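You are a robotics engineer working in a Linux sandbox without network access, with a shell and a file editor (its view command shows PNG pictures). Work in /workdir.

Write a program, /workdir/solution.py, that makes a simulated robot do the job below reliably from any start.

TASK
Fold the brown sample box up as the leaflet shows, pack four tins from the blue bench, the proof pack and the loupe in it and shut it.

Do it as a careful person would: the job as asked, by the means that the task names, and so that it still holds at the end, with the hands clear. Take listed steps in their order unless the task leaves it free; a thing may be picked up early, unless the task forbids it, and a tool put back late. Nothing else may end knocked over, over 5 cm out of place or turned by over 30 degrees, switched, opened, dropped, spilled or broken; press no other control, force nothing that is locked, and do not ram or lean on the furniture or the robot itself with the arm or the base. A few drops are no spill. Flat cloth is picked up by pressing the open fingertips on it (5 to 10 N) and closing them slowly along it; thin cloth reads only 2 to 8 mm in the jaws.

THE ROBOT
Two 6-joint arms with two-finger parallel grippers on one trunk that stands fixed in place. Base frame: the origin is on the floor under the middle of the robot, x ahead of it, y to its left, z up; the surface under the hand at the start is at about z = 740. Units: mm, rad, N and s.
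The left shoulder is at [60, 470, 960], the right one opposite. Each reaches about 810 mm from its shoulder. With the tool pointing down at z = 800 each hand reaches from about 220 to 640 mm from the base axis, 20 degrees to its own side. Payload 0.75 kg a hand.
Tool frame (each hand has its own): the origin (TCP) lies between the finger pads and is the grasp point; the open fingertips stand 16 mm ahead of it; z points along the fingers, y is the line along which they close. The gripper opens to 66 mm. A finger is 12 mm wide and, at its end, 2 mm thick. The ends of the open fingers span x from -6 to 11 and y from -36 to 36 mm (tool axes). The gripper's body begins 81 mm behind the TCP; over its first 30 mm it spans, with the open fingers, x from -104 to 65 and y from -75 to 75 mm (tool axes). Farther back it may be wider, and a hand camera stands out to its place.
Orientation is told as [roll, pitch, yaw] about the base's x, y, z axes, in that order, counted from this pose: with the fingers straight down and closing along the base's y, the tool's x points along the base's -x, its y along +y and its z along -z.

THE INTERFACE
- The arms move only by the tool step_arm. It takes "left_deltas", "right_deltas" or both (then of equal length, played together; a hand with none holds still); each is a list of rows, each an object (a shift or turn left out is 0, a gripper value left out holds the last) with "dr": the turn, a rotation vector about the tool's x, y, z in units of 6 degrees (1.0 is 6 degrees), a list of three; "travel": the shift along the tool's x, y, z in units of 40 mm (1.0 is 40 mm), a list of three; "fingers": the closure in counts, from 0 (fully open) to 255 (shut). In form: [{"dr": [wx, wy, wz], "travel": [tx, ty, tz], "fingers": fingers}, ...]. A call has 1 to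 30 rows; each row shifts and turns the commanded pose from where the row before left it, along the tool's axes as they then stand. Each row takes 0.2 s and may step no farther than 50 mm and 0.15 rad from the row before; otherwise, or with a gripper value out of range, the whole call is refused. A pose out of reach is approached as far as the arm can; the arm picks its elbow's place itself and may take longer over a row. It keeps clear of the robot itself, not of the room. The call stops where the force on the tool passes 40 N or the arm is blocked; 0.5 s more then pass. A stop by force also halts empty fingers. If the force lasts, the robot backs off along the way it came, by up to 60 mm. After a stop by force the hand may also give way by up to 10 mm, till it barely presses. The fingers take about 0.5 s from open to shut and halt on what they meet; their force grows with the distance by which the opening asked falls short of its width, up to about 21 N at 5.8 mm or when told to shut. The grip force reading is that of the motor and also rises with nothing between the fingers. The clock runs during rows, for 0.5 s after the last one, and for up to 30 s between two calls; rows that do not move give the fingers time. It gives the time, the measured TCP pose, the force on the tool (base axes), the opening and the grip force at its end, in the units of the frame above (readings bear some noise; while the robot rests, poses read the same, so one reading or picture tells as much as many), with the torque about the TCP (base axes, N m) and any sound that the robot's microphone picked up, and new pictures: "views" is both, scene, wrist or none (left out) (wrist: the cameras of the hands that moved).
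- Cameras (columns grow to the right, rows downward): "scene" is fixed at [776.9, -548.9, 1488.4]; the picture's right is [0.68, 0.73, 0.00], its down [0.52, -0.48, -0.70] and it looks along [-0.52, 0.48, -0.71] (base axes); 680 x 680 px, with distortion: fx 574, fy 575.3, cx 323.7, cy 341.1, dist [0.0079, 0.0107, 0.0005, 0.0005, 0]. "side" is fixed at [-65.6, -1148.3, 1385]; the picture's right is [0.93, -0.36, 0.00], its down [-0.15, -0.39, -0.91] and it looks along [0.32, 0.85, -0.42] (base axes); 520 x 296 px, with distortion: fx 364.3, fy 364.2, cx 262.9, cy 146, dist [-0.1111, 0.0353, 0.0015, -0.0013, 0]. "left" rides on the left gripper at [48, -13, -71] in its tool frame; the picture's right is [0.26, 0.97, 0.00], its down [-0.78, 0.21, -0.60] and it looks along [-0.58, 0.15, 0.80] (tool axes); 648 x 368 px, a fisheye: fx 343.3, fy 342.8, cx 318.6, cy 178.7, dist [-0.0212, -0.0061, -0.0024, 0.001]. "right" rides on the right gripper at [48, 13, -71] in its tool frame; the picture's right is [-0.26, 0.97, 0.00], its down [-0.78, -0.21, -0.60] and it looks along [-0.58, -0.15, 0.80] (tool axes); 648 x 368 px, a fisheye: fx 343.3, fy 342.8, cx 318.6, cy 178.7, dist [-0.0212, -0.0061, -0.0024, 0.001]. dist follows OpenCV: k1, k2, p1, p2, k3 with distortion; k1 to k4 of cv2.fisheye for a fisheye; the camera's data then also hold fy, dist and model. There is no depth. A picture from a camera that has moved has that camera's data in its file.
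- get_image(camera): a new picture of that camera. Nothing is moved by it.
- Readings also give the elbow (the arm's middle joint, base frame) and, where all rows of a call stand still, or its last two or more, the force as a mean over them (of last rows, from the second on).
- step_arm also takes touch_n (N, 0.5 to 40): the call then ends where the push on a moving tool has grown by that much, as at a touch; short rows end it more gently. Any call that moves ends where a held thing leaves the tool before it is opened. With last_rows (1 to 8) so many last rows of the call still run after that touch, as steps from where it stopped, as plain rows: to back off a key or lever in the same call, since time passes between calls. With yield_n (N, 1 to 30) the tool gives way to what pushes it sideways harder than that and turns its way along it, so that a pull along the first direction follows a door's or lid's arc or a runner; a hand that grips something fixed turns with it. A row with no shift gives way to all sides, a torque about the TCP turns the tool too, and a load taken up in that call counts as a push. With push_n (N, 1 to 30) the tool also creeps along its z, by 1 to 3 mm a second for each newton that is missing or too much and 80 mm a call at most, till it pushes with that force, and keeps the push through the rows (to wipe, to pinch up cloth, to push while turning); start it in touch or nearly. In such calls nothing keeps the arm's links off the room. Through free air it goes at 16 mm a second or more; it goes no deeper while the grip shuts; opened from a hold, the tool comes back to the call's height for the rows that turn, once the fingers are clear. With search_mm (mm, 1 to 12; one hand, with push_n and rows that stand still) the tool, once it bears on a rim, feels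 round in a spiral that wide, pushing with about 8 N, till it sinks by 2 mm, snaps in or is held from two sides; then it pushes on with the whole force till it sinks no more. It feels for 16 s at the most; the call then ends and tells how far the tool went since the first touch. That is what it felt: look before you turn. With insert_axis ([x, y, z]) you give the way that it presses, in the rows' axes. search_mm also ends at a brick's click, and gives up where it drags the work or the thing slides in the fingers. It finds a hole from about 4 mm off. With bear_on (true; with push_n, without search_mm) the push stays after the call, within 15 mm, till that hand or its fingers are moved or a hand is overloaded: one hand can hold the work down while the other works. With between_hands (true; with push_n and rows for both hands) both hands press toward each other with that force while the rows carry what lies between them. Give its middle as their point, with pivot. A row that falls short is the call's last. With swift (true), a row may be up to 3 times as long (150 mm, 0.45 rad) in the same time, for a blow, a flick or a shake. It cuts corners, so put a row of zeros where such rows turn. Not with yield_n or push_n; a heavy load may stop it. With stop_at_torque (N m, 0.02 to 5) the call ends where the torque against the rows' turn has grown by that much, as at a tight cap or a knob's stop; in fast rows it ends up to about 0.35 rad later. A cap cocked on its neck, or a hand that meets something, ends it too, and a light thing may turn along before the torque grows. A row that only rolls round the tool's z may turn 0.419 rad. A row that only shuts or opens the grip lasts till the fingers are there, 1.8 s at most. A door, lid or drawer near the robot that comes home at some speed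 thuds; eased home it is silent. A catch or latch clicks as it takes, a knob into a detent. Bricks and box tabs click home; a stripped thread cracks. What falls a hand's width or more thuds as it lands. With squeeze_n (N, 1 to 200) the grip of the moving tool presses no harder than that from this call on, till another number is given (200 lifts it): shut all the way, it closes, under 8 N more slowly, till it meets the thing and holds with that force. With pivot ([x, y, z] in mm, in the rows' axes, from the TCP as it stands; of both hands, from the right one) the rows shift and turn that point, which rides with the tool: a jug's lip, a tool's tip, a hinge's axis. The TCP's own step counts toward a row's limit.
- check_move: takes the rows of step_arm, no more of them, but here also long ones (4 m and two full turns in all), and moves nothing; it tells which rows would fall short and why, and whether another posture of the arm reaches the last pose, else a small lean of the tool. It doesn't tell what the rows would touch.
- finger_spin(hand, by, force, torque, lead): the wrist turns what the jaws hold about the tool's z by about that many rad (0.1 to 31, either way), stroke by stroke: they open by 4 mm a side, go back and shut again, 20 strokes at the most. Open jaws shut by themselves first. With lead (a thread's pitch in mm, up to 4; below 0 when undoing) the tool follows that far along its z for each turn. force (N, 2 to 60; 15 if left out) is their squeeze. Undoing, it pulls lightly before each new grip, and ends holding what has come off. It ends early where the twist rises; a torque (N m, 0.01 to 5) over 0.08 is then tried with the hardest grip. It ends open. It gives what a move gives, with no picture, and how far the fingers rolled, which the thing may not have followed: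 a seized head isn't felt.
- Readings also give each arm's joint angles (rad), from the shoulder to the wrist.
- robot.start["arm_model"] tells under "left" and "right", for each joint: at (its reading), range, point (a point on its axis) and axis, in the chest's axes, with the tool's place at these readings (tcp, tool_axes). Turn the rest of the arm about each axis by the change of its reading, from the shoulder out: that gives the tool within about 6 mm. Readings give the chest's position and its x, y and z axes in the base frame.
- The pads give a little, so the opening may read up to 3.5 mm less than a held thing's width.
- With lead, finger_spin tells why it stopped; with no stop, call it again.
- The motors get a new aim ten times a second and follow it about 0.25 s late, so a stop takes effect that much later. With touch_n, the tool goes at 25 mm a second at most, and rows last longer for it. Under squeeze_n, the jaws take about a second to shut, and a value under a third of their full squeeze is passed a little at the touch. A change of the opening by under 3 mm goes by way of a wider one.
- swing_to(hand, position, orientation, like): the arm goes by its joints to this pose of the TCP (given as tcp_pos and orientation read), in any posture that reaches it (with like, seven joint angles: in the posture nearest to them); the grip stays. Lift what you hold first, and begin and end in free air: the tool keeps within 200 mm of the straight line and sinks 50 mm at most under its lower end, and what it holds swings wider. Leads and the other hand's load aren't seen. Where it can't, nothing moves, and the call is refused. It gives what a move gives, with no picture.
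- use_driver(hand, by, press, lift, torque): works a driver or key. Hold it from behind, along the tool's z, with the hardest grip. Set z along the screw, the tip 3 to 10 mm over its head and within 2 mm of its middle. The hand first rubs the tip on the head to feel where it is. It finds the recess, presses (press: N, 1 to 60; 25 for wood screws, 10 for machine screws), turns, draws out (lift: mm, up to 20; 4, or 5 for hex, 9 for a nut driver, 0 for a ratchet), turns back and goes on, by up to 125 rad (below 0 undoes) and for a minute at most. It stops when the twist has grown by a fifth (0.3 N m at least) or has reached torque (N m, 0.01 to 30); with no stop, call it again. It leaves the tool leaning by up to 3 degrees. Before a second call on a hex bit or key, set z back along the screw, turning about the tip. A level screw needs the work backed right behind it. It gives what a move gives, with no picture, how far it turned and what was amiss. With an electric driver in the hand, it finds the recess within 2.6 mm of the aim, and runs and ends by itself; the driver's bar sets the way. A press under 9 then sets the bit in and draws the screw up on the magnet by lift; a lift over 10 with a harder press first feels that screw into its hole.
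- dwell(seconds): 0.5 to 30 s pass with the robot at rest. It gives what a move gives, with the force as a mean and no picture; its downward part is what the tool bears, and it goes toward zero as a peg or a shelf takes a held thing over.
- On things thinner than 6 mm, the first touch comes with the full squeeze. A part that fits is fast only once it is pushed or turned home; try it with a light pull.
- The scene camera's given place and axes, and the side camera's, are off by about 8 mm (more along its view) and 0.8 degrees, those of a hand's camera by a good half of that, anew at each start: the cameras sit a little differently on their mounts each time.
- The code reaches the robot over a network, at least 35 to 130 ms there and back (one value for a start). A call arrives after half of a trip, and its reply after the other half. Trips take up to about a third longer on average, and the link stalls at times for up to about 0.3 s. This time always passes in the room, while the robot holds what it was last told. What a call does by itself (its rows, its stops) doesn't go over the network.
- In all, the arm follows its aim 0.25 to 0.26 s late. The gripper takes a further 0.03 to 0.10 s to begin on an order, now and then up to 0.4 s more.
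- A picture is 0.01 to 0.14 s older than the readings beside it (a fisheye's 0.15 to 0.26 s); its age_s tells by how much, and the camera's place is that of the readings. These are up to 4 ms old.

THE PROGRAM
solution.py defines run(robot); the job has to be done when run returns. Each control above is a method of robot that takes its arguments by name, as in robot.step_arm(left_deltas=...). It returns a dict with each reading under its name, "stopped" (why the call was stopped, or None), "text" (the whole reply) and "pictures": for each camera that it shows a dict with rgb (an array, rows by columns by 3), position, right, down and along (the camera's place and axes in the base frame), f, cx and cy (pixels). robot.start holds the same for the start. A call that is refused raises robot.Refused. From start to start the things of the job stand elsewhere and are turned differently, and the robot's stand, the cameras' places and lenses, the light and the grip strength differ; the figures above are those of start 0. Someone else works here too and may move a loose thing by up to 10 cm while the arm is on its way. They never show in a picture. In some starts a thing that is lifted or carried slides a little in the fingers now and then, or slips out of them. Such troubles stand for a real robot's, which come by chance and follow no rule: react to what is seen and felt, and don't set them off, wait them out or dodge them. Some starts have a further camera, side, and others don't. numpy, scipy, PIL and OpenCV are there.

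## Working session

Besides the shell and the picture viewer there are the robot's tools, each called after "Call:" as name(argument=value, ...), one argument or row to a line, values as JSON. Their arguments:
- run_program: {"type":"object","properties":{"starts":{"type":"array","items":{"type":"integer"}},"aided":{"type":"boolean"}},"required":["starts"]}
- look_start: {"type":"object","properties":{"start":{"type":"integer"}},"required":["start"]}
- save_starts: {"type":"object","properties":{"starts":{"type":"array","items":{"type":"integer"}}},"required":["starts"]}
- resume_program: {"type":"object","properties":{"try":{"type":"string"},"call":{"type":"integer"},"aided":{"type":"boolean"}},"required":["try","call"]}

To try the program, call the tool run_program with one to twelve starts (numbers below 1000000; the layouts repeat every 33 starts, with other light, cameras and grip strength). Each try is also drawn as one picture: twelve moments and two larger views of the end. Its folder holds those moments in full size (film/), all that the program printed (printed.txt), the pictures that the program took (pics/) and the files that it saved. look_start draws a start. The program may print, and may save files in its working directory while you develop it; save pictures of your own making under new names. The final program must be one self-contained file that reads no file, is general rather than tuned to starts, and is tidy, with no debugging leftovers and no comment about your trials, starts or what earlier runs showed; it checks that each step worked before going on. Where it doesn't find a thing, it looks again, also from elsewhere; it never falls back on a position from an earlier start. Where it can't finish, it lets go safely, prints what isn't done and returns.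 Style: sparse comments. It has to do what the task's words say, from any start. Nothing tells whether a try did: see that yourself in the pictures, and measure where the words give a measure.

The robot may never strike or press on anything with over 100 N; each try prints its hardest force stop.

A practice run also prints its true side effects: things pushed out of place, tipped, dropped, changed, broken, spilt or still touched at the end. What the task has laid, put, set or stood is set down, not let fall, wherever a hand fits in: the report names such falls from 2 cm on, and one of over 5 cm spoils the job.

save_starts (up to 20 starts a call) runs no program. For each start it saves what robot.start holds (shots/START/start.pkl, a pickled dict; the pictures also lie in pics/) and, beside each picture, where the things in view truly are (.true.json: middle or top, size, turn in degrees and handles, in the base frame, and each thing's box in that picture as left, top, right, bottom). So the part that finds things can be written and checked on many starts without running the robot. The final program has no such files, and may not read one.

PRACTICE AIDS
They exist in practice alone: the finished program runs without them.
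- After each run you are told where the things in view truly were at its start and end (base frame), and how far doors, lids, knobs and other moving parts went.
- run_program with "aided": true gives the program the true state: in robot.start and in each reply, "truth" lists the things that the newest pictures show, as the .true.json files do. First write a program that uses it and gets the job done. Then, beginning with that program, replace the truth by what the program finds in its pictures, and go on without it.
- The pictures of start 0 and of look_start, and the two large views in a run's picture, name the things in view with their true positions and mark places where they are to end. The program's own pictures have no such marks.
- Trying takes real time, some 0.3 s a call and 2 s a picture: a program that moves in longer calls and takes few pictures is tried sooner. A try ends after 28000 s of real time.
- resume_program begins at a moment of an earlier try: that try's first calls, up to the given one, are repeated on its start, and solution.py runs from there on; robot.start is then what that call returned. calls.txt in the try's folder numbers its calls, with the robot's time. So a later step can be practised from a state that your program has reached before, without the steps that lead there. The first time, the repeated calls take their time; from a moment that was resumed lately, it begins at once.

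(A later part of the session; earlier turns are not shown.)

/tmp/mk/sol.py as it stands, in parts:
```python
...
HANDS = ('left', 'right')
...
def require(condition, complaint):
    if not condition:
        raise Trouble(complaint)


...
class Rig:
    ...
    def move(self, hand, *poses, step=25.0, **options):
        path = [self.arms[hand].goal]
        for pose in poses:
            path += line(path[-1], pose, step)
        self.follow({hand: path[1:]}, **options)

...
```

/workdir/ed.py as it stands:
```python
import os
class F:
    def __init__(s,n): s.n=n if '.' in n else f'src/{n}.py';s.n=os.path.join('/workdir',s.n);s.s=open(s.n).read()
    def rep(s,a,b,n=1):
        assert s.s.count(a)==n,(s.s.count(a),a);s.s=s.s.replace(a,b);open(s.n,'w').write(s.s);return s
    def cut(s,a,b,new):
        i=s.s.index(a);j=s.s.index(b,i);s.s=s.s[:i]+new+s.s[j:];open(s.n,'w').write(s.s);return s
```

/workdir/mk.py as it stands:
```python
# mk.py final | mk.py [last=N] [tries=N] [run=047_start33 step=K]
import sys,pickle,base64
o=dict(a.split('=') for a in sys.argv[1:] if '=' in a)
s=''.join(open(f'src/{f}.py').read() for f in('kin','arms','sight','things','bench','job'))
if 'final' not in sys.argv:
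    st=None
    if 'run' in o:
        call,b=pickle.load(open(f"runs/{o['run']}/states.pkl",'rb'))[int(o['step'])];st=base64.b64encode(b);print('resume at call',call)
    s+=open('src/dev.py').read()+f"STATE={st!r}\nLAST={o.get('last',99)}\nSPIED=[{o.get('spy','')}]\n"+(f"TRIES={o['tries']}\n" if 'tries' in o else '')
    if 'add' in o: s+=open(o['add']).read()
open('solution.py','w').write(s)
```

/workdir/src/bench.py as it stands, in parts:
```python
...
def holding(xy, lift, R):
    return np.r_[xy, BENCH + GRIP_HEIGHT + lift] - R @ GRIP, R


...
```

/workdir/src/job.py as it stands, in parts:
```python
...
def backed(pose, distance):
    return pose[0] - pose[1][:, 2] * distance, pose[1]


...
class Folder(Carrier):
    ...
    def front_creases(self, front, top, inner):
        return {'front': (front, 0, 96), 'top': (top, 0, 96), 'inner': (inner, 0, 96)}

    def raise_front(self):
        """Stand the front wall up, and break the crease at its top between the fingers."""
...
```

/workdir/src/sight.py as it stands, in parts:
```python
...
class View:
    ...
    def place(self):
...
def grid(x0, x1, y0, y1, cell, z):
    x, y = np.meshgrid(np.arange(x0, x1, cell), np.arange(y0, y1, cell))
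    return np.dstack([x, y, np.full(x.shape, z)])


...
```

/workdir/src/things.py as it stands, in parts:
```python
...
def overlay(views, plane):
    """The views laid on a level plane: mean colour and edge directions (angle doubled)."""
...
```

```bash
cd /workdir && python3 - <<'E'
from ed import F
j=F('job')
j.cut("            edges = overlay([view], grid(x - 18","        pose = holding(thing.xy, 0, R)\n        self.rig.move(hand, backed(pose, 26))",'''            # Glare can hide it from close up: go on only if another scan has shown it in the same place.
            doubted, self.doubted = self.doubted, thing.xy
            require(np.linalg.norm(doubted - thing.xy) < 6, f'the {thing.kind} is gone from its place')
''')
j.rep("""[], [], {}, list(HANDS)
""","""[], [], {}, list(HANDS)
        self.doubted = np.zeros(2)
""")
j.cut("    def front_creases(","    def raise_front(","")
j.rep("self.front_creases(35, 49, 0)","{'front': (35, 0, 96), 'top': (49, 0, 96)}")
j.rep("self.front_creases(90, 90, 90)","dict.fromkeys(('front', 'top', 'inner'), (90, 0, 96))")
E
python3 mk.py && python3 mock.py 5 | cut -c1-100
```

```text
## 5 END OK 981 s
   t(412,-143)>(420,-240) n7 h12 t0; ('right', 1, 13)(405,4,0); p(305,-250)>(0,-25) n15 h54 t0; t(48
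   reach 16:13 19:16 | q5 2:10 3:18 11:19 | lim 2:9 3:7 16:7 | stand 2:17 3:16 8:15 | hands 4:14 9:2
```

Call:
run_program(
  starts=[121,126,125,127,132,104,107,111,112],
  aided=true,
)

```text
start 121: the program ran to its end; ended at 1424 s after 608 calls; force stops 0; side effects: none; picture: runs/066_start121/film.png
truly, at the start (base frame, mm): brown sample box middle [356.0, -171.0, 741.0], turned -8.0 degrees; tin middle [472.0, -370.0, 749.0], turned -177.0 degrees; brown sample box inside top [356.0, -170.0, 743.0], turned -8.0 degrees; tin middle [537.0, 209.0, 749.0], turned 0.0 degrees; tin middle [368.0, 218.0, 749.0], turned -88.0 degrees; tin middle [344.0, -429.0, 749.0], turned -59.0 degrees; proof pack middle [461.0, -458.0, 749.0], turned 10.0 degrees; loupe middle [372.0, 307.0, 749.0], turned -156.0 degrees; brown sample box lid middle [386.0, 30.0, 741.0], turned to 0.0 degrees (shut 90.0, open 0.0); brown sample box right front ear middle [458.0, -294.0, 741.0], turned to -0.0 degrees (shut 90.0, open 0.0); brown sample box left lid wing middle [278.0, 49.0, 741.0], turned to 0.0 degrees (shut 90.0, open 0.0); brown sample box back wall middle [371.0, -68.0, 741.0], turned to -0.0 degrees (shut 90.0, open 0.0); brown sample box front wall middle [341.0, -274.0, 741.0], turned to -0.0 degrees (shut 90.0, open 0.0); brown sample box wall top middle [337.0, -300.0, 741.0], turned to -0.0 degrees (shut 90.0, open 0.0); brown sample box lid flap middle [400.0, 123.0, 741.0], turned to 0.0 degrees (shut 90.0, open 0.0); brown sample box inner wall middle [333.0, -325.0, 741.0], turned to 0.0 degrees (shut 90.0, open 0.0)
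truly, at the end (base frame, mm): brown sample box middle [370.0, -26.0, 741.0], turned -3.0 degrees; tin middle [373.0, 8.0, 752.0], turned -59.0 degrees; brown sample box inside top [370.0, -24.0, 743.0], turned -3.0 degrees; tin middle [423.0, 8.0, 752.0], turned -112.0 degrees; tin middle [425.0, -50.0, 752.0], turned -169.0 degrees; tin middle [312.0, -46.0, 752.0], turned -69.0 degrees; proof pack middle [371.0, -49.0, 752.0], turned 88.0 degrees; loupe middle [329.0, 8.0, 752.0], turned -131.0 degrees; brown sample box wall top middle [366.0, -104.0, 787.0], turned to 89.5 degrees (shut 90.0, open 0.0); scrap tray middle [410.0, 425.0, 752.0], turned -93.0 degrees; brown sample box front wall middle [366.0, -108.0, 764.0], turned to 89.3 degrees (shut 90.0, open 0.0); brown sample box inner wall middle [367.0, -100.0, 764.0], turned to 89.6 degrees (shut 90.0, open 0.0); brown sample box lid flap middle [367.0, -96.0, 762.0], turned to 86.4 degrees (shut 90.0, open 0.0); brown sample box right front ear middle [435.0, -107.0, 764.0], turned to 89.6 degrees (shut 90.0, open 0.0); brown sample box left front ear middle [298.0, -101.0, 764.0], turned to 89.6 degrees (shut 90.0, open 0.0); brown sample box back wall middle [374.0, 56.0, 764.0], turned to 88.9 degrees (shut 90.0, open 0.0)
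truly, parts that move: brown sample box lid turns from 90 (shut) to 0 (open) degrees: 0 at the start, -9 to 93.6 on the way, 93.6 at the end; brown sample box right front ear turns from 90 (shut) to 0 (open) degrees: -0 at the start, -14.8 to 108.7 on the way, 89.6 at the end; brown sample box left lid wing turns from 90 (shut) to 0 (open) degrees: 0 at the start, 0 to 133.8 on the way, 87.4 at the end; brown sample box back wall turns from 90 (shut) to 0 (open) degrees: -0 at the start, -0 to 90.6 on the way, 88.9 at the end; brown sample box front wall turns from 90 (shut) to 0 (open) degrees: -0 at the start, -0 to 90.5 on the way, 89.3 at the end; brown sample box wall top turns from 90 (shut) to 0 (open) degrees: -0 at the start, -0 to 97.3 on the way, 89.5 at the end; brown sample box lid flap turns from 90 (shut) to 0 (open) degrees: 0 at the start, -26.2 to 129.2 on the way, 86.4 at the end; brown sample box inner wall turns from 90 (shut) to 0 (open) degrees: 0 at the start, 0 to 110.2 on the way, 89.6 at the end
Could not make room round the blank: the loupe is gone from its place
Could not pack thing 1 of 6: the proof pack is out of reach
Could not pack thing 4 of 6: the tin is not seen in the box
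Could not pack thing 5 of 6: the tin came down on something
Could not pack thing 6 of 6: the tin is not seen in the box
Could not pack thing 6 of 6: not found: proof pack
END OK 1424 s

start 126: the program ran to its end; ended at 817 s after 383 calls; force stops 3, the hardest at 48 N; side effects: ink box is still touched; picture: runs/066_start126/film.png
truly, at the start (base frame, mm): brown sample box middle [423.0, 84.0, 741.0], turned 0.0 degrees; tin middle [604.0, -103.0, 749.0], turned 104.0 degrees; brown sample box inside top [423.0, 85.0, 743.0], turned 0.0 degrees; tin middle [374.0, -194.0, 749.0], turned 58.0 degrees; tin middle [420.0, 426.0, 749.0], turned 139.0 degrees; tin middle [580.0, 398.0, 749.0], turned -49.0 degrees; proof pack middle [489.0, -158.0, 749.0], turned 63.0 degrees; loupe middle [578.0, 505.0, 749.0], turned 180.0 degrees; brown sample box lid middle [425.0, 287.0, 741.0], turned to 0.0 degrees (shut 90.0, open 0.0); brown sample box left lid wing middle [315.0, 290.0, 741.0], turned to 0.0 degrees (shut 90.0, open 0.0); brown sample box lid flap middle [425.0, 381.0, 741.0], turned to 0.0 degrees (shut 90.0, open 0.0); brown sample box back wall middle [424.0, 188.0, 741.0], turned to -0.0 degrees (shut 90.0, open 0.0); brown sample box left back ear middle [305.0, 188.0, 741.0], turned to 0.0 degrees (shut 90.0, open 0.0); brown sample box right lid wing middle [534.0, 289.0, 741.0], turned to 0.0 degrees (shut 90.0, open 0.0); brown sample box right back ear middle [543.0, 186.0, 741.0], turned to 0.0 degrees (shut 90.0, open 0.0); brown sample box left side middle [304.0, 84.0, 741.0], turned to 0.0 degrees (shut 90.0, open 0.0)
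truly, at the end (base frame, mm): brown sample box middle [370.0, 0.0, 741.0], turned 3.0 degrees; tin middle [365.0, -264.0, 749.0], turned 58.0 degrees; brown sample box inside top [370.0, 1.0, 743.0], turned 3.0 degrees; tin middle [415.0, 435.0, 749.0], turned 138.0 degrees; tin middle [580.0, 398.0, 749.0], turned -49.0 degrees; proof pack middle [505.0, -232.0, 749.0], turned 63.0 degrees; loupe middle [578.0, 505.0, 749.0], turned 180.0 degrees; tin middle [604.0, -103.0, 749.0], turned 104.0 degrees; brown sample box wall top middle [376.0, -126.0, 751.0], turned to 83.5 degrees (shut 90.0, open 0.0); brown sample box back wall middle [365.0, 104.0, 742.0], turned to 0.1 degrees (shut 90.0, open 0.0); brown sample box inner wall middle [375.0, -105.0, 750.0], turned to 101.4 degrees (shut 90.0, open 0.0); brown sample box front wall middle [375.0, -104.0, 745.0], turned to 8.0 degrees (shut 90.0, open 0.0); brown sample box right back ear middle [442.0, 82.0, 769.0], turned to 87.7 degrees (shut 90.0, open 0.0); brown sample box left back ear middle [291.0, 76.0, 768.0], turned to 86.2 degrees (shut 90.0, open 0.0); brown sample box right front ear middle [451.0, -89.0, 769.0], turned to 61.1 degrees (shut 90.0, open 0.0); brown sample box left front ear middle [300.0, -93.0, 768.0], turned to 66.9 degrees (shut 90.0, open 0.0)
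truly, parts that move: brown sample box lid turns from 90 (shut) to 0 (open) degrees: 0 at the start, -0.3 to 0.2 on the way, -0.1 at the end; brown sample box left lid wing turns from 90 (shut) to 0 (open) degrees: 0 at the start, 0 to 1.4 on the way, 0.9 at the end; brown sample box lid flap turns from 90 (shut) to 0 (open) degrees: 0 at the start, 0 to 0 on the way, 0 at the end; brown sample box back wall turns from 90 (shut) to 0 (open) degrees: -0 at the start, -1 to 12.8 on the way, 0.1 at the end; brown sample box left back ear turns from 90 (shut) to 0 (open) degrees: 0 at the start, -28.3 to 154 on the way, 86.2 at the end; brown sample box right lid wing turns from 90 (shut) to 0 (open) degrees: 0 at the start, 0 to 1.4 on the way, 1 at the end; brown sample box right back ear turns from 90 (shut) to 0 (open) degrees: 0 at the start, -9.8 to 152.7 on the way, 87.7 at the end; brown sample box left side turns from 90 (shut) to 0 (open) degrees: 0 at the start, 0 to 146.7 on the way, 81 at the end
Could not roll the inner wall over: the wall does not stand
Could not roll the inner wall over: it does not close on the ears
Could not roll the inner wall over: stopped in row 3 (right hand): the force on the tool passed its limit at 43 N (the readings are from after the stop); the commanded pose is now the measured one
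Could not roll the inner wall over: stopped in row 4 (right hand): the force on the tool passed its limit at 48 N (the readings are from after the stop); the commanded pose is now the measured one
Could not roll the inner wall over: stopped in row 4 (right hand): the force on the tool passed its limit at 46 N (the readings are from after the stop); the commanded pose is now the measured one
FAILED 9 roll the inner wall over

start 125: the program ran to its end; ended at 1325 s after 653 calls; force stops 1, the hardest at 40 N; side effects: none; picture: runs/066_start125/film.png
truly, at the start (base frame, mm): brown sample box middle [440.0, -27.0, 741.0], turned 15.0 degrees; tin middle [475.0, 384.0, 749.0], turned 40.0 degrees; brown sample box inside top [440.0, -25.0, 743.0], turned 15.0 degrees; tin middle [585.0, 270.0, 749.0], turned -21.0 degrees; tin middle [435.0, -344.0, 749.0], turned 178.0 degrees; tin middle [561.0, -333.0, 749.0], turned -159.0 degrees; proof pack middle [544.0, -261.0, 749.0], turned 166.0 degrees; loupe middle [369.0, 351.0, 749.0], turned 67.0 degrees; brown sample box left front ear middle [354.0, -161.0, 741.0], turned to -0.0 degrees (shut 90.0, open 0.0); brown sample box left side middle [325.0, -58.0, 741.0], turned to 0.0 degrees (shut 90.0, open 0.0); brown sample box front wall middle [468.0, -127.0, 741.0], turned to -0.0 degrees (shut 90.0, open 0.0); brown sample box left lid wing middle [280.0, 143.0, 741.0], turned to 0.0 degrees (shut 90.0, open 0.0); brown sample box wall top middle [475.0, -152.0, 741.0], turned to -0.0 degrees (shut 90.0, open 0.0); brown sample box lid middle [386.0, 169.0, 741.0], turned to -0.0 degrees (shut 90.0, open 0.0); brown sample box inner wall middle [482.0, -177.0, 741.0], turned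 to 0.0 degrees (shut 90.0, open 0.0); brown sample box left back ear middle [298.0, 42.0, 741.0], turned to 0.0 degrees (shut 90.0, open 0.0)
truly, at the end (base frame, mm): brown sample box middle [374.0, -17.0, 741.0], turned -3.0 degrees; tin middle [313.0, -39.0, 752.0], turned 165.0 degrees; brown sample box inside top [374.0, -15.0, 743.0], turned -3.0 degrees; tin middle [431.0, -43.0, 752.0], turned -153.0 degrees; tin middle [376.0, 17.0, 752.0], turned -91.0 degrees; tin middle [424.0, 10.0, 752.0], turned 9.0 degrees; proof pack middle [375.0, -42.0, 752.0], turned 86.0 degrees; loupe middle [324.0, 14.0, 752.0], turned 102.0 degrees; brown sample box wall top middle [369.0, -96.0, 787.0], turned to 89.9 degrees (shut 90.0, open 0.0); brown sample box front wall middle [369.0, -99.0, 764.0], turned to 89.3 degrees (shut 90.0, open 0.0); brown sample box inner wall middle [369.0, -92.0, 764.0], turned to 89.2 degrees (shut 90.0, open 0.0); brown sample box lid flap middle [369.0, -88.0, 762.0], turned to 88.0 degrees (shut 90.0, open 0.0); brown sample box right front ear middle [437.0, -100.0, 764.0], turned to 89.6 degrees (shut 90.0, open 0.0); brown sample box left front ear middle [301.0, -91.0, 764.0], turned to 89.6 degrees (shut 90.0, open 0.0); brown sample box back wall middle [379.0, 64.0, 764.0], turned to 90.2 degrees (shut 90.0, open 0.0); brown sample box left back ear middle [307.0, 65.0, 764.0], turned to 90.0 degrees (shut 90.0, open 0.0)
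truly, parts that move: brown sample box left front ear turns from 90 (shut) to 0 (open) degrees: -0 at the start, -29.7 to 108.9 on the way, 89.6 at the end; brown sample box left side turns from 90 (shut) to 0 (open) degrees: 0 at the start, 0 to 147 on the way, 89.7 at the end; brown sample box front wall turns from 90 (shut) to 0 (open) degrees: -0 at the start, -0 to 90.4 on the way, 89.3 at the end; brown sample box left lid wing turns from 90 (shut) to 0 (open) degrees: 0 at the start, 0 to 133.4 on the way, 87.4 at the end; brown sample box wall top turns from 90 (shut) to 0 (open) degrees: -0 at the start, -0 to 97.1 on the way, 89.9 at the end; brown sample box lid turns from 90 (shut) to 0 (open) degrees: -0 at the start, -10 to 92.3 on the way, 92.3 at the end; brown sample box inner wall turns from 90 (shut) to 0 (open) degrees: 0 at the start, 0 to 108.1 on the way, 89.2 at the end; brown sample box left back ear turns from 90 (shut) to 0 (open) degrees: 0 at the start, -29.6 to 153.9 on the way, 90 at the end
Could not raise the near side: stopped in row 5 (right hand): the force on the tool passed its limit at 40 N (the readings are from after the stop); the commanded pose is now the measured one
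END OK 1325 s

start 127: the program ran to its end; ended at 524 s after 268 calls; force stops 2, the hardest at 40 N; side effects: ink box is still touched; picture: runs/066_start127/film.png
truly, at the start (base frame, mm): brown sample box middle [497.0, 35.0, 741.0], turned -13.0 degrees; tin middle [355.0, 345.0, 749.0], turned 75.0 degrees; brown sample box inside top [498.0, 36.0, 743.0], turned -13.0 degrees; tin middle [358.0, -219.0, 749.0], turned -2.0 degrees; tin middle [582.0, -286.0, 749.0], turned 20.0 degrees; tin middle [507.0, 405.0, 749.0], turned -74.0 degrees; proof pack middle [508.0, -221.0, 749.0], turned -85.0 degrees; loupe middle [357.0, 448.0, 749.0], turned 31.0 degrees; brown sample box left front ear middle [357.0, -42.0, 741.0], turned to -0.0 degrees (shut 90.0, open 0.0); brown sample box inner wall middle [461.0, -117.0, 741.0], turned to 0.0 degrees (shut 90.0, open 0.0); brown sample box wall top middle [467.0, -92.0, 741.0], turned to -0.0 degrees (shut 90.0, open 0.0); brown sample box front wall middle [473.0, -67.0, 741.0], turned to -0.0 degrees (shut 90.0, open 0.0); brown sample box left back ear middle [406.0, 163.0, 741.0], turned to 0.0 degrees (shut 90.0, open 0.0); brown sample box left side middle [382.0, 62.0, 741.0], turned to 0.0 degrees (shut 90.0, open 0.0); brown sample box left lid wing middle [439.0, 260.0, 741.0], turned to 0.0 degrees (shut 90.0, open 0.0); brown sample box back wall middle [522.0, 136.0, 741.0], turned to -0.0 degrees (shut 90.0, open 0.0)
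truly, at the end (base frame, mm): brown sample box middle [366.0, -85.0, 741.0], turned -25.0 degrees; tin middle [328.0, 380.0, 749.0], turned 74.0 degrees; brown sample box inside top [367.0, -84.0, 743.0], turned -25.0 degrees; tin middle [332.0, -280.0, 749.0], turned -8.0 degrees; tin middle [582.0, -286.0, 749.0], turned 20.0 degrees; tin middle [507.0, 405.0, 749.0], turned -74.0 degrees; proof pack middle [529.0, -225.0, 749.0], turned -86.0 degrees; loupe middle [357.0, 448.0, 749.0], turned 31.0 degrees; brown sample box right front ear middle [428.0, -233.0, 743.0], turned to -0.3 degrees (shut 90.0, open 0.0); brown sample box back wall middle [410.0, 9.0, 741.0], turned to 0.1 degrees (shut 90.0, open 0.0); brown sample box right side middle [473.0, -136.0, 744.0], turned to 5.3 degrees (shut 90.0, open 0.0); brown sample box front wall middle [321.0, -179.0, 745.0], turned to 9.2 degrees (shut 90.0, open 0.0); brown sample box left side middle [258.0, -34.0, 742.0], turned to 0.6 degrees (shut 90.0, open 0.0); brown sample box wall top middle [310.0, -202.0, 749.0], turned to 3.3 degrees (shut 90.0, open 0.0); brown sample box right back ear middle [518.0, -42.0, 744.0], turned to 1.2 degrees (shut 90.0, open 0.0); brown sample box inner wall middle [300.0, -224.0, 756.0], turned to 3.0 degrees (shut 90.0, open 0.0)
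truly, parts that move: brown sample box left front ear turns from 90 (shut) to 0 (open) degrees: -0 at the start, -0.3 to -0 on the way, -0.2 at the end; brown sample box inner wall turns from 90 (shut) to 0 (open) degrees: 0 at the start, 0 to 6.3 on the way, 3 at the end; brown sample box wall top turns from 90 (shut) to 0 (open) degrees: -0 at the start, -0 to 7.9 on the way, 3.3 at the end; brown sample box front wall turns from 90 (shut) to 0 (open) degrees: -0 at the start, -0.2 to 19.2 on the way, 9.2 at the end; brown sample box left back ear turns from 90 (shut) to 0 (open) degrees: 0 at the start, 0 to 5 on the way, 1 at the end; brown sample box left side turns from 90 (shut) to 0 (open) degrees: 0 at the start, 0 to 0.6 on the way, 0.6 at the end; brown sample box left lid wing turns from 90 (shut) to 0 (open) degrees: 0 at the start, 0 to 0.9 on the way, 0.7 at the end; brown sample box back wall turns from 90 (shut) to 0 (open) degrees: -0 at the start, -0.2 to 5 on the way, 0.1 at the end
Could not raise the near side: stopped in row 6 (right hand): the force on the tool passed its limit at 40 N (the readings are from after the stop); the commanded pose is now the measured one
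Could not raise the near side: stopped in row 4 (right hand): the force on the tool passed its limit at 40 N (the readings are from after the stop); the commanded pose is now the measured one
Could not raise the near side: the ear is not in the jaws
Could not raise the near side: the ear is not in the jaws
Could not raise the near side: the ear is not in the jaws
FAILED 2 raise the near side

start 132: the program ran to its end; ended at 1272 s after 591 calls; force stops 0; side effects: none; picture: runs/066_start132/film.png
truly, at the start (base frame, mm): brown sample box middle [365.0, -95.0, 741.0], turned -15.0 degrees; tin middle [272.0, -375.0, 749.0], turned -65.0 degrees; brown sample box inside top [365.0, -93.0, 743.0], turned -15.0 degrees; tin middle [366.0, 284.0, 749.0], turned -168.0 degrees; tin middle [504.0, 264.0, 749.0], turned -177.0 degrees; tin middle [528.0, -269.0, 749.0], turned 114.0 degrees; proof pack middle [374.0, -395.0, 749.0], turned -131.0 degrees; loupe middle [298.0, 236.0, 749.0], turned -70.0 degrees; brown sample box left lid wing middle [314.0, 133.0, 741.0], turned to 0.0 degrees (shut 90.0, open 0.0); brown sample box left back ear middle [278.0, 37.0, 741.0], turned to 0.0 degrees (shut 90.0, open 0.0); brown sample box inner wall middle [323.0, -245.0, 741.0], turned to 0.0 degrees (shut 90.0, open 0.0); brown sample box wall top middle [330.0, -220.0, 741.0], turned to -0.0 degrees (shut 90.0, open 0.0); brown sample box right front ear middle [451.0, -229.0, 741.0], turned to -0.0 degrees (shut 90.0, open 0.0); brown sample box front wall middle [337.0, -195.0, 741.0], turned to -0.0 degrees (shut 90.0, open 0.0); brown sample box lid middle [419.0, 101.0, 741.0], turned to 0.0 degrees (shut 90.0, open 0.0); brown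 sample box back wall middle [392.0, 6.0, 741.0], turned to -0.0 degrees (shut 90.0, open 0.0)
truly, at the end (base frame, mm): brown sample box middle [380.0, -14.0, 741.0], turned 1.0 degrees; tin middle [379.0, 20.0, 752.0], turned 131.0 degrees; brown sample box inside top [380.0, -13.0, 743.0], turned 1.0 degrees; tin middle [331.0, 24.0, 752.0], turned 159.0 degrees; tin middle [436.0, -37.0, 752.0], turned 101.0 degrees; tin middle [324.0, -39.0, 752.0], turned -65.0 degrees; proof pack middle [382.0, -37.0, 752.0], turned -89.0 degrees; loupe middle [422.0, 25.0, 752.0], turned 166.0 degrees; brown sample box wall top middle [382.0, -93.0, 787.0], turned to 89.7 degrees (shut 90.0, open 0.0); brown sample box front wall middle [382.0, -96.0, 764.0], turned to 89.3 degrees (shut 90.0, open 0.0); brown sample box inner wall middle [382.0, -89.0, 764.0], turned to 89.4 degrees (shut 90.0, open 0.0); brown sample box left front ear middle [314.0, -94.0, 764.0], turned to 89.6 degrees (shut 90.0, open 0.0); brown sample box lid flap middle [382.0, -86.0, 762.0], turned to 88.0 degrees (shut 90.0, open 0.0); scrap tray middle [410.0, 475.0, 752.0], turned -93.0 degrees; brown sample box right front ear middle [450.0, -91.0, 764.0], turned to 89.6 degrees (shut 90.0, open 0.0); brown sample box back wall middle [379.0, 67.0, 764.0], turned to 90.3 degrees (shut 90.0, open 0.0)
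truly, parts that move: brown sample box left lid wing turns from 90 (shut) to 0 (open) degrees: 0 at the start, 0 to 134.4 on the way, 87.4 at the end; brown sample box left back ear turns from 90 (shut) to 0 (open) degrees: 0 at the start, -24.9 to 154.7 on the way, 90 at the end; brown sample box inner wall turns from 90 (shut) to 0 (open) degrees: 0 at the start, 0 to 110.3 on the way, 89.4 at the end; brown sample box wall top turns from 90 (shut) to 0 (open) degrees: -0 at the start, -0 to 97.3 on the way, 89.7 at the end; brown sample box right front ear turns from 90 (shut) to 0 (open) degrees: -0 at the start, -12.7 to 109.2 on the way, 89.6 at the end; brown sample box front wall turns from 90 (shut) to 0 (open) degrees: -0 at the start, -0 to 90.5 on the way, 89.3 at the end; brown sample box lid turns from 90 (shut) to 0 (open) degrees: 0 at the start, -8.2 to 92.2 on the way, 92.2 at the end; brown sample box back wall turns from 90 (shut) to 0 (open) degrees: -0 at the start, -0.9 to 90.6 on the way, 90.3 at the end
Could not raise the near side: the ear is not in the jaws
END OK 1272 s

start 104: the program ran to its end; ended at 1072 s after 490 calls; force stops 0; side effects: none; picture: runs/066_start104/film.png
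truly, at the start (base frame, mm): brown sample box middle [344.0, 69.0, 741.0], turned -27.0 degrees; tin middle [412.0, -143.0, 749.0], turned 97.0 degrees; brown sample box inside top [344.0, 70.0, 743.0], turned -27.0 degrees; tin middle [535.0, 429.0, 749.0], turned 126.0 degrees; tin middle [482.0, -208.0, 749.0], turned -85.0 degrees; tin middle [290.0, 405.0, 749.0], turned 49.0 degrees; proof pack middle [305.0, -250.0, 749.0], turned -128.0 degrees; loupe middle [433.0, 431.0, 749.0], turned -152.0 degrees; brown sample box left lid wing middle [341.0, 302.0, 741.0], turned to 0.0 degrees (shut 90.0, open 0.0); brown sample box left back ear middle [285.0, 215.0, 741.0], turned to 0.0 degrees (shut 90.0, open 0.0); brown sample box lid middle [437.0, 250.0, 741.0], turned to -0.0 degrees (shut 90.0, open 0.0); brown sample box back wall middle [391.0, 161.0, 741.0], turned to -0.0 degrees (shut 90.0, open 0.0); brown sample box wall top middle [284.0, -47.0, 741.0], turned to 0.0 degrees (shut 90.0, open 0.0); brown sample box front wall middle [296.0, -24.0, 741.0], turned to 0.0 degrees (shut 90.0, open 0.0); brown sample box inner wall middle [272.0, -70.0, 741.0], turned to 0.0 degrees (shut 90.0, open 0.0); brown sample box left side middle [238.0, 123.0, 741.0], turned to 0.0 degrees (shut 90.0, open 0.0)
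truly, at the end (base frame, mm): brown sample box middle [371.0, -7.0, 741.0], turned 0.0 degrees; tin middle [312.0, -31.0, 752.0], turned 86.0 degrees; brown sample box inside top [371.0, -5.0, 743.0], turned 0.0 degrees; tin middle [428.0, -29.0, 752.0], turned -97.0 degrees; tin middle [372.0, 22.0, 752.0], turned -19.0 degrees; tin middle [425.0, 24.0, 752.0], turned 102.0 degrees; proof pack middle [371.0, -32.0, 752.0], turned -91.0 degrees; loupe middle [321.0, 26.0, 752.0], turned -116.0 degrees; brown sample box wall top middle [371.0, -85.0, 787.0], turned to 88.9 degrees (shut 90.0, open 0.0); brown sample box front wall middle [371.0, -88.0, 764.0], turned to 89.3 degrees (shut 90.0, open 0.0); brown sample box inner wall middle [371.0, -81.0, 765.0], turned to 90.2 degrees (shut 90.0, open 0.0); brown sample box left front ear middle [303.0, -85.0, 764.0], turned to 89.6 degrees (shut 90.0, open 0.0); brown sample box lid flap middle [371.0, -78.0, 762.0], turned to 87.7 degrees (shut 90.0, open 0.0); brown sample box back wall middle [370.0, 75.0, 764.0], turned to 90.0 degrees (shut 90.0, open 0.0); brown sample box right front ear middle [439.0, -85.0, 764.0], turned to 89.6 degrees (shut 90.0, open 0.0); brown sample box left back ear middle [299.0, 71.0, 764.0], turned to 90.0 degrees (shut 90.0, open 0.0)
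truly, parts that move: brown sample box left lid wing turns from 90 (shut) to 0 (open) degrees: 0 at the start, 0 to 136.5 on the way, 87.5 at the end; brown sample box left back ear turns from 90 (shut) to 0 (open) degrees: 0 at the start, -26.9 to 153.2 on the way, 90 at the end; brown sample box lid turns from 90 (shut) to 0 (open) degrees: -0 at the start, -6.3 to 92.5 on the way, 92.5 at the end; brown sample box back wall turns from 90 (shut) to 0 (open) degrees: -0 at the start, -0.2 to 90.6 on the way, 90 at the end; brown sample box wall top turns from 90 (shut) to 0 (open) degrees: 0 at the start, 0 to 97.1 on the way, 88.9 at the end; brown sample box front wall turns from 90 (shut) to 0 (open) degrees: 0 at the start, 0 to 90.5 on the way, 89.3 at the end; brown sample box inner wall turns from 90 (shut) to 0 (open) degrees: 0 at the start, 0 to 109.7 on the way, 90.2 at the end; brown sample box left side turns from 90 (shut) to 0 (open) degrees: 0 at the start, 0 to 145.7 on the way, 89.8 at the end
Could not pack thing 4 of 6: the tin is not seen in the box
END OK 1072 s

start 107: the program ran to its end; ended at 915 s after 420 calls; force stops 4, the hardest at 42 N; side effects: ink box is still touched; picture: runs/066_start107/film.png
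truly, at the start (base frame, mm): brown sample box middle [436.0, 38.0, 741.0], turned -1.0 degrees; tin middle [524.0, -239.0, 749.0], turned -79.0 degrees; brown sample box inside top [436.0, 40.0, 743.0], turned -1.0 degrees; tin middle [450.0, -228.0, 749.0], turned -77.0 degrees; tin middle [379.0, 418.0, 749.0], turned -120.0 degrees; tin middle [461.0, 431.0, 749.0], turned -23.0 degrees; proof pack middle [374.0, -276.0, 749.0], turned 5.0 degrees; loupe middle [685.0, 339.0, 749.0], turned 85.0 degrees; brown sample box lid flap middle [441.0, 336.0, 741.0], turned to 0.0 degrees (shut 90.0, open 0.0); brown sample box lid middle [439.0, 241.0, 741.0], turned to 0.0 degrees (shut 90.0, open 0.0); brown sample box left lid wing middle [330.0, 246.0, 741.0], turned to 0.0 degrees (shut 90.0, open 0.0); brown sample box right lid wing middle [548.0, 242.0, 741.0], turned to 0.0 degrees (shut 90.0, open 0.0); brown sample box back wall middle [437.0, 142.0, 741.0], turned to -0.0 degrees (shut 90.0, open 0.0); brown sample box left back ear middle [319.0, 144.0, 741.0], turned to 0.0 degrees (shut 90.0, open 0.0); brown sample box left front ear middle [315.0, -67.0, 741.0], turned to -0.0 degrees (shut 90.0, open 0.0); brown sample box right back ear middle [556.0, 139.0, 741.0], turned to 0.0 degrees (shut 90.0, open 0.0)
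truly, at the end (base frame, mm): brown sample box middle [364.0, 17.0, 741.0], turned 1.0 degrees; tin middle [524.0, -239.0, 749.0], turned -79.0 degrees; brown sample box inside top [364.0, 19.0, 743.0], turned 1.0 degrees; tin middle [450.0, -228.0, 749.0], turned -77.0 degrees; tin middle [379.0, 418.0, 749.0], turned -120.0 degrees; tin middle [461.0, 431.0, 749.0], turned -23.0 degrees; proof pack middle [374.0, -276.0, 749.0], turned 5.0 degrees; loupe middle [685.0, 339.0, 749.0], turned 85.0 degrees; brown sample box wall top middle [366.0, -109.0, 753.0], turned to 79.4 degrees (shut 90.0, open 0.0); brown sample box inner wall middle [366.0, -87.0, 750.0], turned to 105.3 degrees (shut 90.0, open 0.0); brown sample box back wall middle [362.0, 121.0, 742.0], turned to 0.1 degrees (shut 90.0, open 0.0); brown sample box front wall middle [366.0, -87.0, 745.0], turned to 9.9 degrees (shut 90.0, open 0.0); brown sample box right back ear middle [438.0, 97.0, 768.0], turned to 88.8 degrees (shut 90.0, open 0.0); brown sample box left back ear middle [287.0, 96.0, 768.0], turned to 85.6 degrees (shut 90.0, open 0.0); brown sample box right front ear middle [441.0, -72.0, 769.0], turned to 63.7 degrees (shut 90.0, open 0.0); brown sample box left front ear middle [291.0, -74.0, 768.0], turned to 67.3 degrees (shut 90.0, open 0.0)
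truly, parts that move: brown sample box lid flap turns from 90 (shut) to 0 (open) degrees: 0 at the start, 0 to 0 on the way, 0 at the end; brown sample box lid turns from 90 (shut) to 0 (open) degrees: 0 at the start, -0.3 to 0.2 on the way, -0.1 at the end; brown sample box left lid wing turns from 90 (shut) to 0 (open) degrees: 0 at the start, 0 to 1.4 on the way, 0.9 at the end; brown sample box right lid wing turns from 90 (shut) to 0 (open) degrees: 0 at the start, 0 to 1.5 on the way, 1 at the end; brown sample box back wall turns from 90 (shut) to 0 (open) degrees: -0 at the start, -0.9 to 13.4 on the way, 0.1 at the end; brown sample box left back ear turns from 90 (shut) to 0 (open) degrees: 0 at the start, -30.2 to 155.2 on the way, 85.6 at the end; brown sample box left front ear turns from 90 (shut) to 0 (open) degrees: -0 at the start, -30.3 to 107 on the way, 67.3 at the end; brown sample box right back ear turns from 90 (shut) to 0 (open) degrees: 0 at the start, -13.8 to 153 on the way, 88.8 at the end
Could not fold the near front ear in: it does not stay in
Could not fold the near front ear in: it does not stay in
Could not fold the near front ear in: it does not stay in
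Could not fold the near front ear in: it does not stay in
Could not roll the inner wall over: the wall does not stand
Could not roll the inner wall over: stopped in row 2 (right hand): the force on the tool passed its limit at 42 N (the readings are from after the stop); the commanded pose is now the measured one
Could not roll the inner wall over: stopped in row 4 (right hand): the force on the tool passed its limit at 42 N (the readings are from after the stop); the commanded pose is now the measured one
Could not roll the inner wall over: stopped in row 4 (right hand): the force on the tool passed its limit at 40 N (the readings are from after the stop); the commanded pose is now the measured one
Could not roll the inner wall over: stopped in row 1 (right hand): the force on the tool passed its limit at 40 N (the readings are from after the stop); the commanded pose is now the measured one
FAILED 9 roll the inner wall over

start 111: the program ran to its end; ended at 1105 s after 510 calls; force stops 0; side effects: none; picture: runs/066_start111/film.png
truly, at the start (base frame, mm): brown sample box middle [403.0, 58.0, 741.0], turned -4.0 degrees; tin middle [356.0, 454.0, 749.0], turned 130.0 degrees; brown sample box inside top [403.0, 60.0, 743.0], turned -4.0 degrees; tin middle [455.0, 487.0, 749.0], turned -124.0 degrees; tin middle [346.0, -216.0, 749.0], turned -84.0 degrees; tin middle [536.0, -143.0, 749.0], turned -111.0 degrees; proof pack middle [456.0, -172.0, 749.0], turned 94.0 degrees; loupe middle [518.0, 411.0, 749.0], turned -50.0 degrees; brown sample box left front ear middle [277.0, -40.0, 741.0], turned to -0.0 degrees (shut 90.0, open 0.0); brown sample box lid middle [417.0, 261.0, 741.0], turned to 0.0 degrees (shut 90.0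, open 0.0); brown sample box lid flap middle [423.0, 356.0, 741.0], turned to 0.0 degrees (shut 90.0, open 0.0); brown sample box left lid wing middle [308.0, 271.0, 741.0], turned to 0.0 degrees (shut 90.0, open 0.0); brown sample box wall top middle [395.0, -71.0, 741.0], turned to -0.0 degrees (shut 90.0, open 0.0); brown sample box inner wall middle [393.0, -97.0, 741.0], turned to 0.0 degrees (shut 90.0, open 0.0); brown sample box front wall middle [396.0, -46.0, 741.0], turned to -0.0 degrees (shut 90.0, open 0.0); brown sample box left side middle [284.0, 66.0, 741.0], turned to 0.0 degrees (shut 90.0, open 0.0)
truly, at the end (base frame, mm): brown sample box middle [370.0, -14.0, 741.0], turned 2.0 degrees; tin middle [313.0, -34.0, 752.0], turned -92.0 degrees; brown sample box inside top [370.0, -12.0, 743.0], turned 2.0 degrees; tin middle [426.0, -30.0, 752.0], turned -106.0 degrees; tin middle [412.0, 20.0, 752.0], turned 98.0 degrees; tin middle [321.0, 20.0, 752.0], turned -131.0 degrees; proof pack middle [371.0, -40.0, 752.0], turned 90.0 degrees; loupe middle [368.0, 14.0, 752.0], turned -116.0 degrees; brown sample box wall top middle [372.0, -92.0, 787.0], turned to 90.0 degrees (shut 90.0, open 0.0); brown sample box front wall middle [372.0, -96.0, 764.0], turned to 89.3 degrees (shut 90.0, open 0.0); brown sample box inner wall middle [372.0, -89.0, 764.0], turned to 89.1 degrees (shut 90.0, open 0.0); brown sample box left front ear middle [304.0, -95.0, 764.0], turned to 89.6 degrees (shut 90.0, open 0.0); brown sample box lid flap middle [372.0, -85.0, 762.0], turned to 86.9 degrees (shut 90.0, open 0.0); brown sample box back wall middle [367.0, 68.0, 764.0], turned to 89.3 degrees (shut 90.0, open 0.0); brown sample box right front ear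 middle [440.0, -90.0, 764.0], turned to 89.6 degrees (shut 90.0, open 0.0); brown sample box left back ear middle [296.0, 62.0, 764.0], turned to 90.0 degrees (shut 90.0, open 0.0)
truly, parts that move: brown sample box left front ear turns from 90 (shut) to 0 (open) degrees: -0 at the start, -30.4 to 108.5 on the way, 89.6 at the end; brown sample box lid turns from 90 (shut) to 0 (open) degrees: 0 at the start, -7.9 to 93.2 on the way, 93.2 at the end; brown sample box lid flap turns from 90 (shut) to 0 (open) degrees: 0 at the start, -23.4 to 130.2 on the way, 86.9 at the end; brown sample box left lid wing turns from 90 (shut) to 0 (open) degrees: 0 at the start, 0 to 134.7 on the way, 87.5 at the end; brown sample box wall top turns from 90 (shut) to 0 (open) degrees: -0 at the start, -0 to 97.3 on the way, 90 at the end; brown sample box inner wall turns from 90 (shut) to 0 (open) degrees: 0 at the start, 0 to 110.2 on the way, 89.1 at the end; brown sample box front wall turns from 90 (shut) to 0 (open) degrees: -0 at the start, -0 to 90.4 on the way, 89.3 at the end; brown sample box left side turns from 90 (shut) to 0 (open) degrees: 0 at the start, 0 to 147.2 on the way, 89.8 at the end
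END OK 1105 s

start 112: the program ran to its end; ended at 1180 s after 538 calls; force stops 0; side effects: none; picture: runs/066_start112/film.png
truly, at the start (base frame, mm): brown sample box middle [421.0, -56.0, 741.0], turned 17.0 degrees; tin middle [491.0, -318.0, 749.0], turned 19.0 degrees; brown sample box inside top [421.0, -54.0, 743.0], turned 17.0 degrees; tin middle [400.0, -405.0, 749.0], turned 118.0 degrees; tin middle [529.0, 277.0, 749.0], turned -127.0 degrees; tin middle [369.0, 352.0, 749.0], turned -92.0 degrees; proof pack middle [287.0, -257.0, 749.0], turned 149.0 degrees; loupe middle [288.0, 303.0, 749.0], turned 40.0 degrees; brown sample box lid middle [363.0, 139.0, 741.0], turned to 0.0 degrees (shut 90.0, open 0.0); brown sample box left lid wing middle [258.0, 111.0, 741.0], turned to 0.0 degrees (shut 90.0, open 0.0); brown sample box back wall middle [391.0, 44.0, 741.0], turned to -0.0 degrees (shut 90.0, open 0.0); brown sample box lid flap middle [336.0, 230.0, 741.0], turned to 0.0 degrees (shut 90.0, open 0.0); brown sample box left back ear middle [278.0, 10.0, 741.0], turned to 0.0 degrees (shut 90.0, open 0.0); brown sample box left front ear middle [337.0, -192.0, 741.0], turned to -0.0 degrees (shut 90.0, open 0.0); brown sample box right lid wing middle [467.0, 173.0, 741.0], turned to 0.0 degrees (shut 90.0, open 0.0); brown sample box wall top middle [458.0, -181.0, 741.0], turned to -0.0 degrees (shut 90.0, open 0.0)
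truly, at the end (base frame, mm): brown sample box middle [383.0, -27.0, 741.0], turned 1.0 degrees; tin middle [437.0, 2.0, 752.0], turned -164.0 degrees; brown sample box inside top [383.0, -25.0, 743.0], turned 1.0 degrees; tin middle [440.0, -46.0, 752.0], turned 10.0 degrees; tin middle [328.0, -50.0, 752.0], turned 118.0 degrees; tin middle [384.0, 0.0, 752.0], turned 169.0 degrees; proof pack middle [384.0, -57.0, 752.0], turned 90.0 degrees; loupe middle [335.0, 10.0, 752.0], turned 25.0 degrees; brown sample box wall top middle [384.0, -105.0, 786.0], turned to 91.2 degrees (shut 90.0, open 0.0); brown sample box front wall middle [384.0, -109.0, 764.0], turned to 89.4 degrees (shut 90.0, open 0.0); brown sample box inner wall middle [384.0, -102.0, 764.0], turned to 87.9 degrees (shut 90.0, open 0.0); brown sample box left front ear middle [316.0, -106.0, 764.0], turned to 89.6 degrees (shut 90.0, open 0.0); brown sample box lid flap middle [384.0, -98.0, 762.0], turned to 87.8 degrees (shut 90.0, open 0.0); brown sample box right front ear middle [452.0, -104.0, 764.0], turned to 89.6 degrees (shut 90.0, open 0.0); scrap tray middle [410.0, 475.0, 752.0], turned -93.0 degrees; brown sample box back wall middle [381.0, 55.0, 764.0], turned to 90.0 degrees (shut 90.0, open 0.0)
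truly, parts that move: brown sample box lid turns from 90 (shut) to 0 (open) degrees: 0 at the start, -6.7 to 92.4 on the way, 92.4 at the end; brown sample box left lid wing turns from 90 (shut) to 0 (open) degrees: 0 at the start, 0 to 135.3 on the way, 87.5 at the end; brown sample box back wall turns from 90 (shut) to 0 (open) degrees: -0 at the start, -0.1 to 90.6 on the way, 90 at the end; brown sample box lid flap turns from 90 (shut) to 0 (open) degrees: 0 at the start, -27.8 to 130.2 on the way, 87.8 at the end; brown sample box left back ear turns from 90 (shut) to 0 (open) degrees: 0 at the start, -40 to 154.3 on the way, 90 at the end; brown sample box left front ear turns from 90 (shut) to 0 (open) degrees: -0 at the start, -40 to 108.3 on the way, 89.6 at the end; brown sample box right lid wing turns from 90 (shut) to 0 (open) degrees: 0 at the start, 0 to 135.2 on the way, 87.2 at the end; brown sample box wall top turns from 90 (shut) to 0 (open) degrees: -0 at the start, -0 to 96.7 on the way, 91.2 at the end
END OK 1180 s
```

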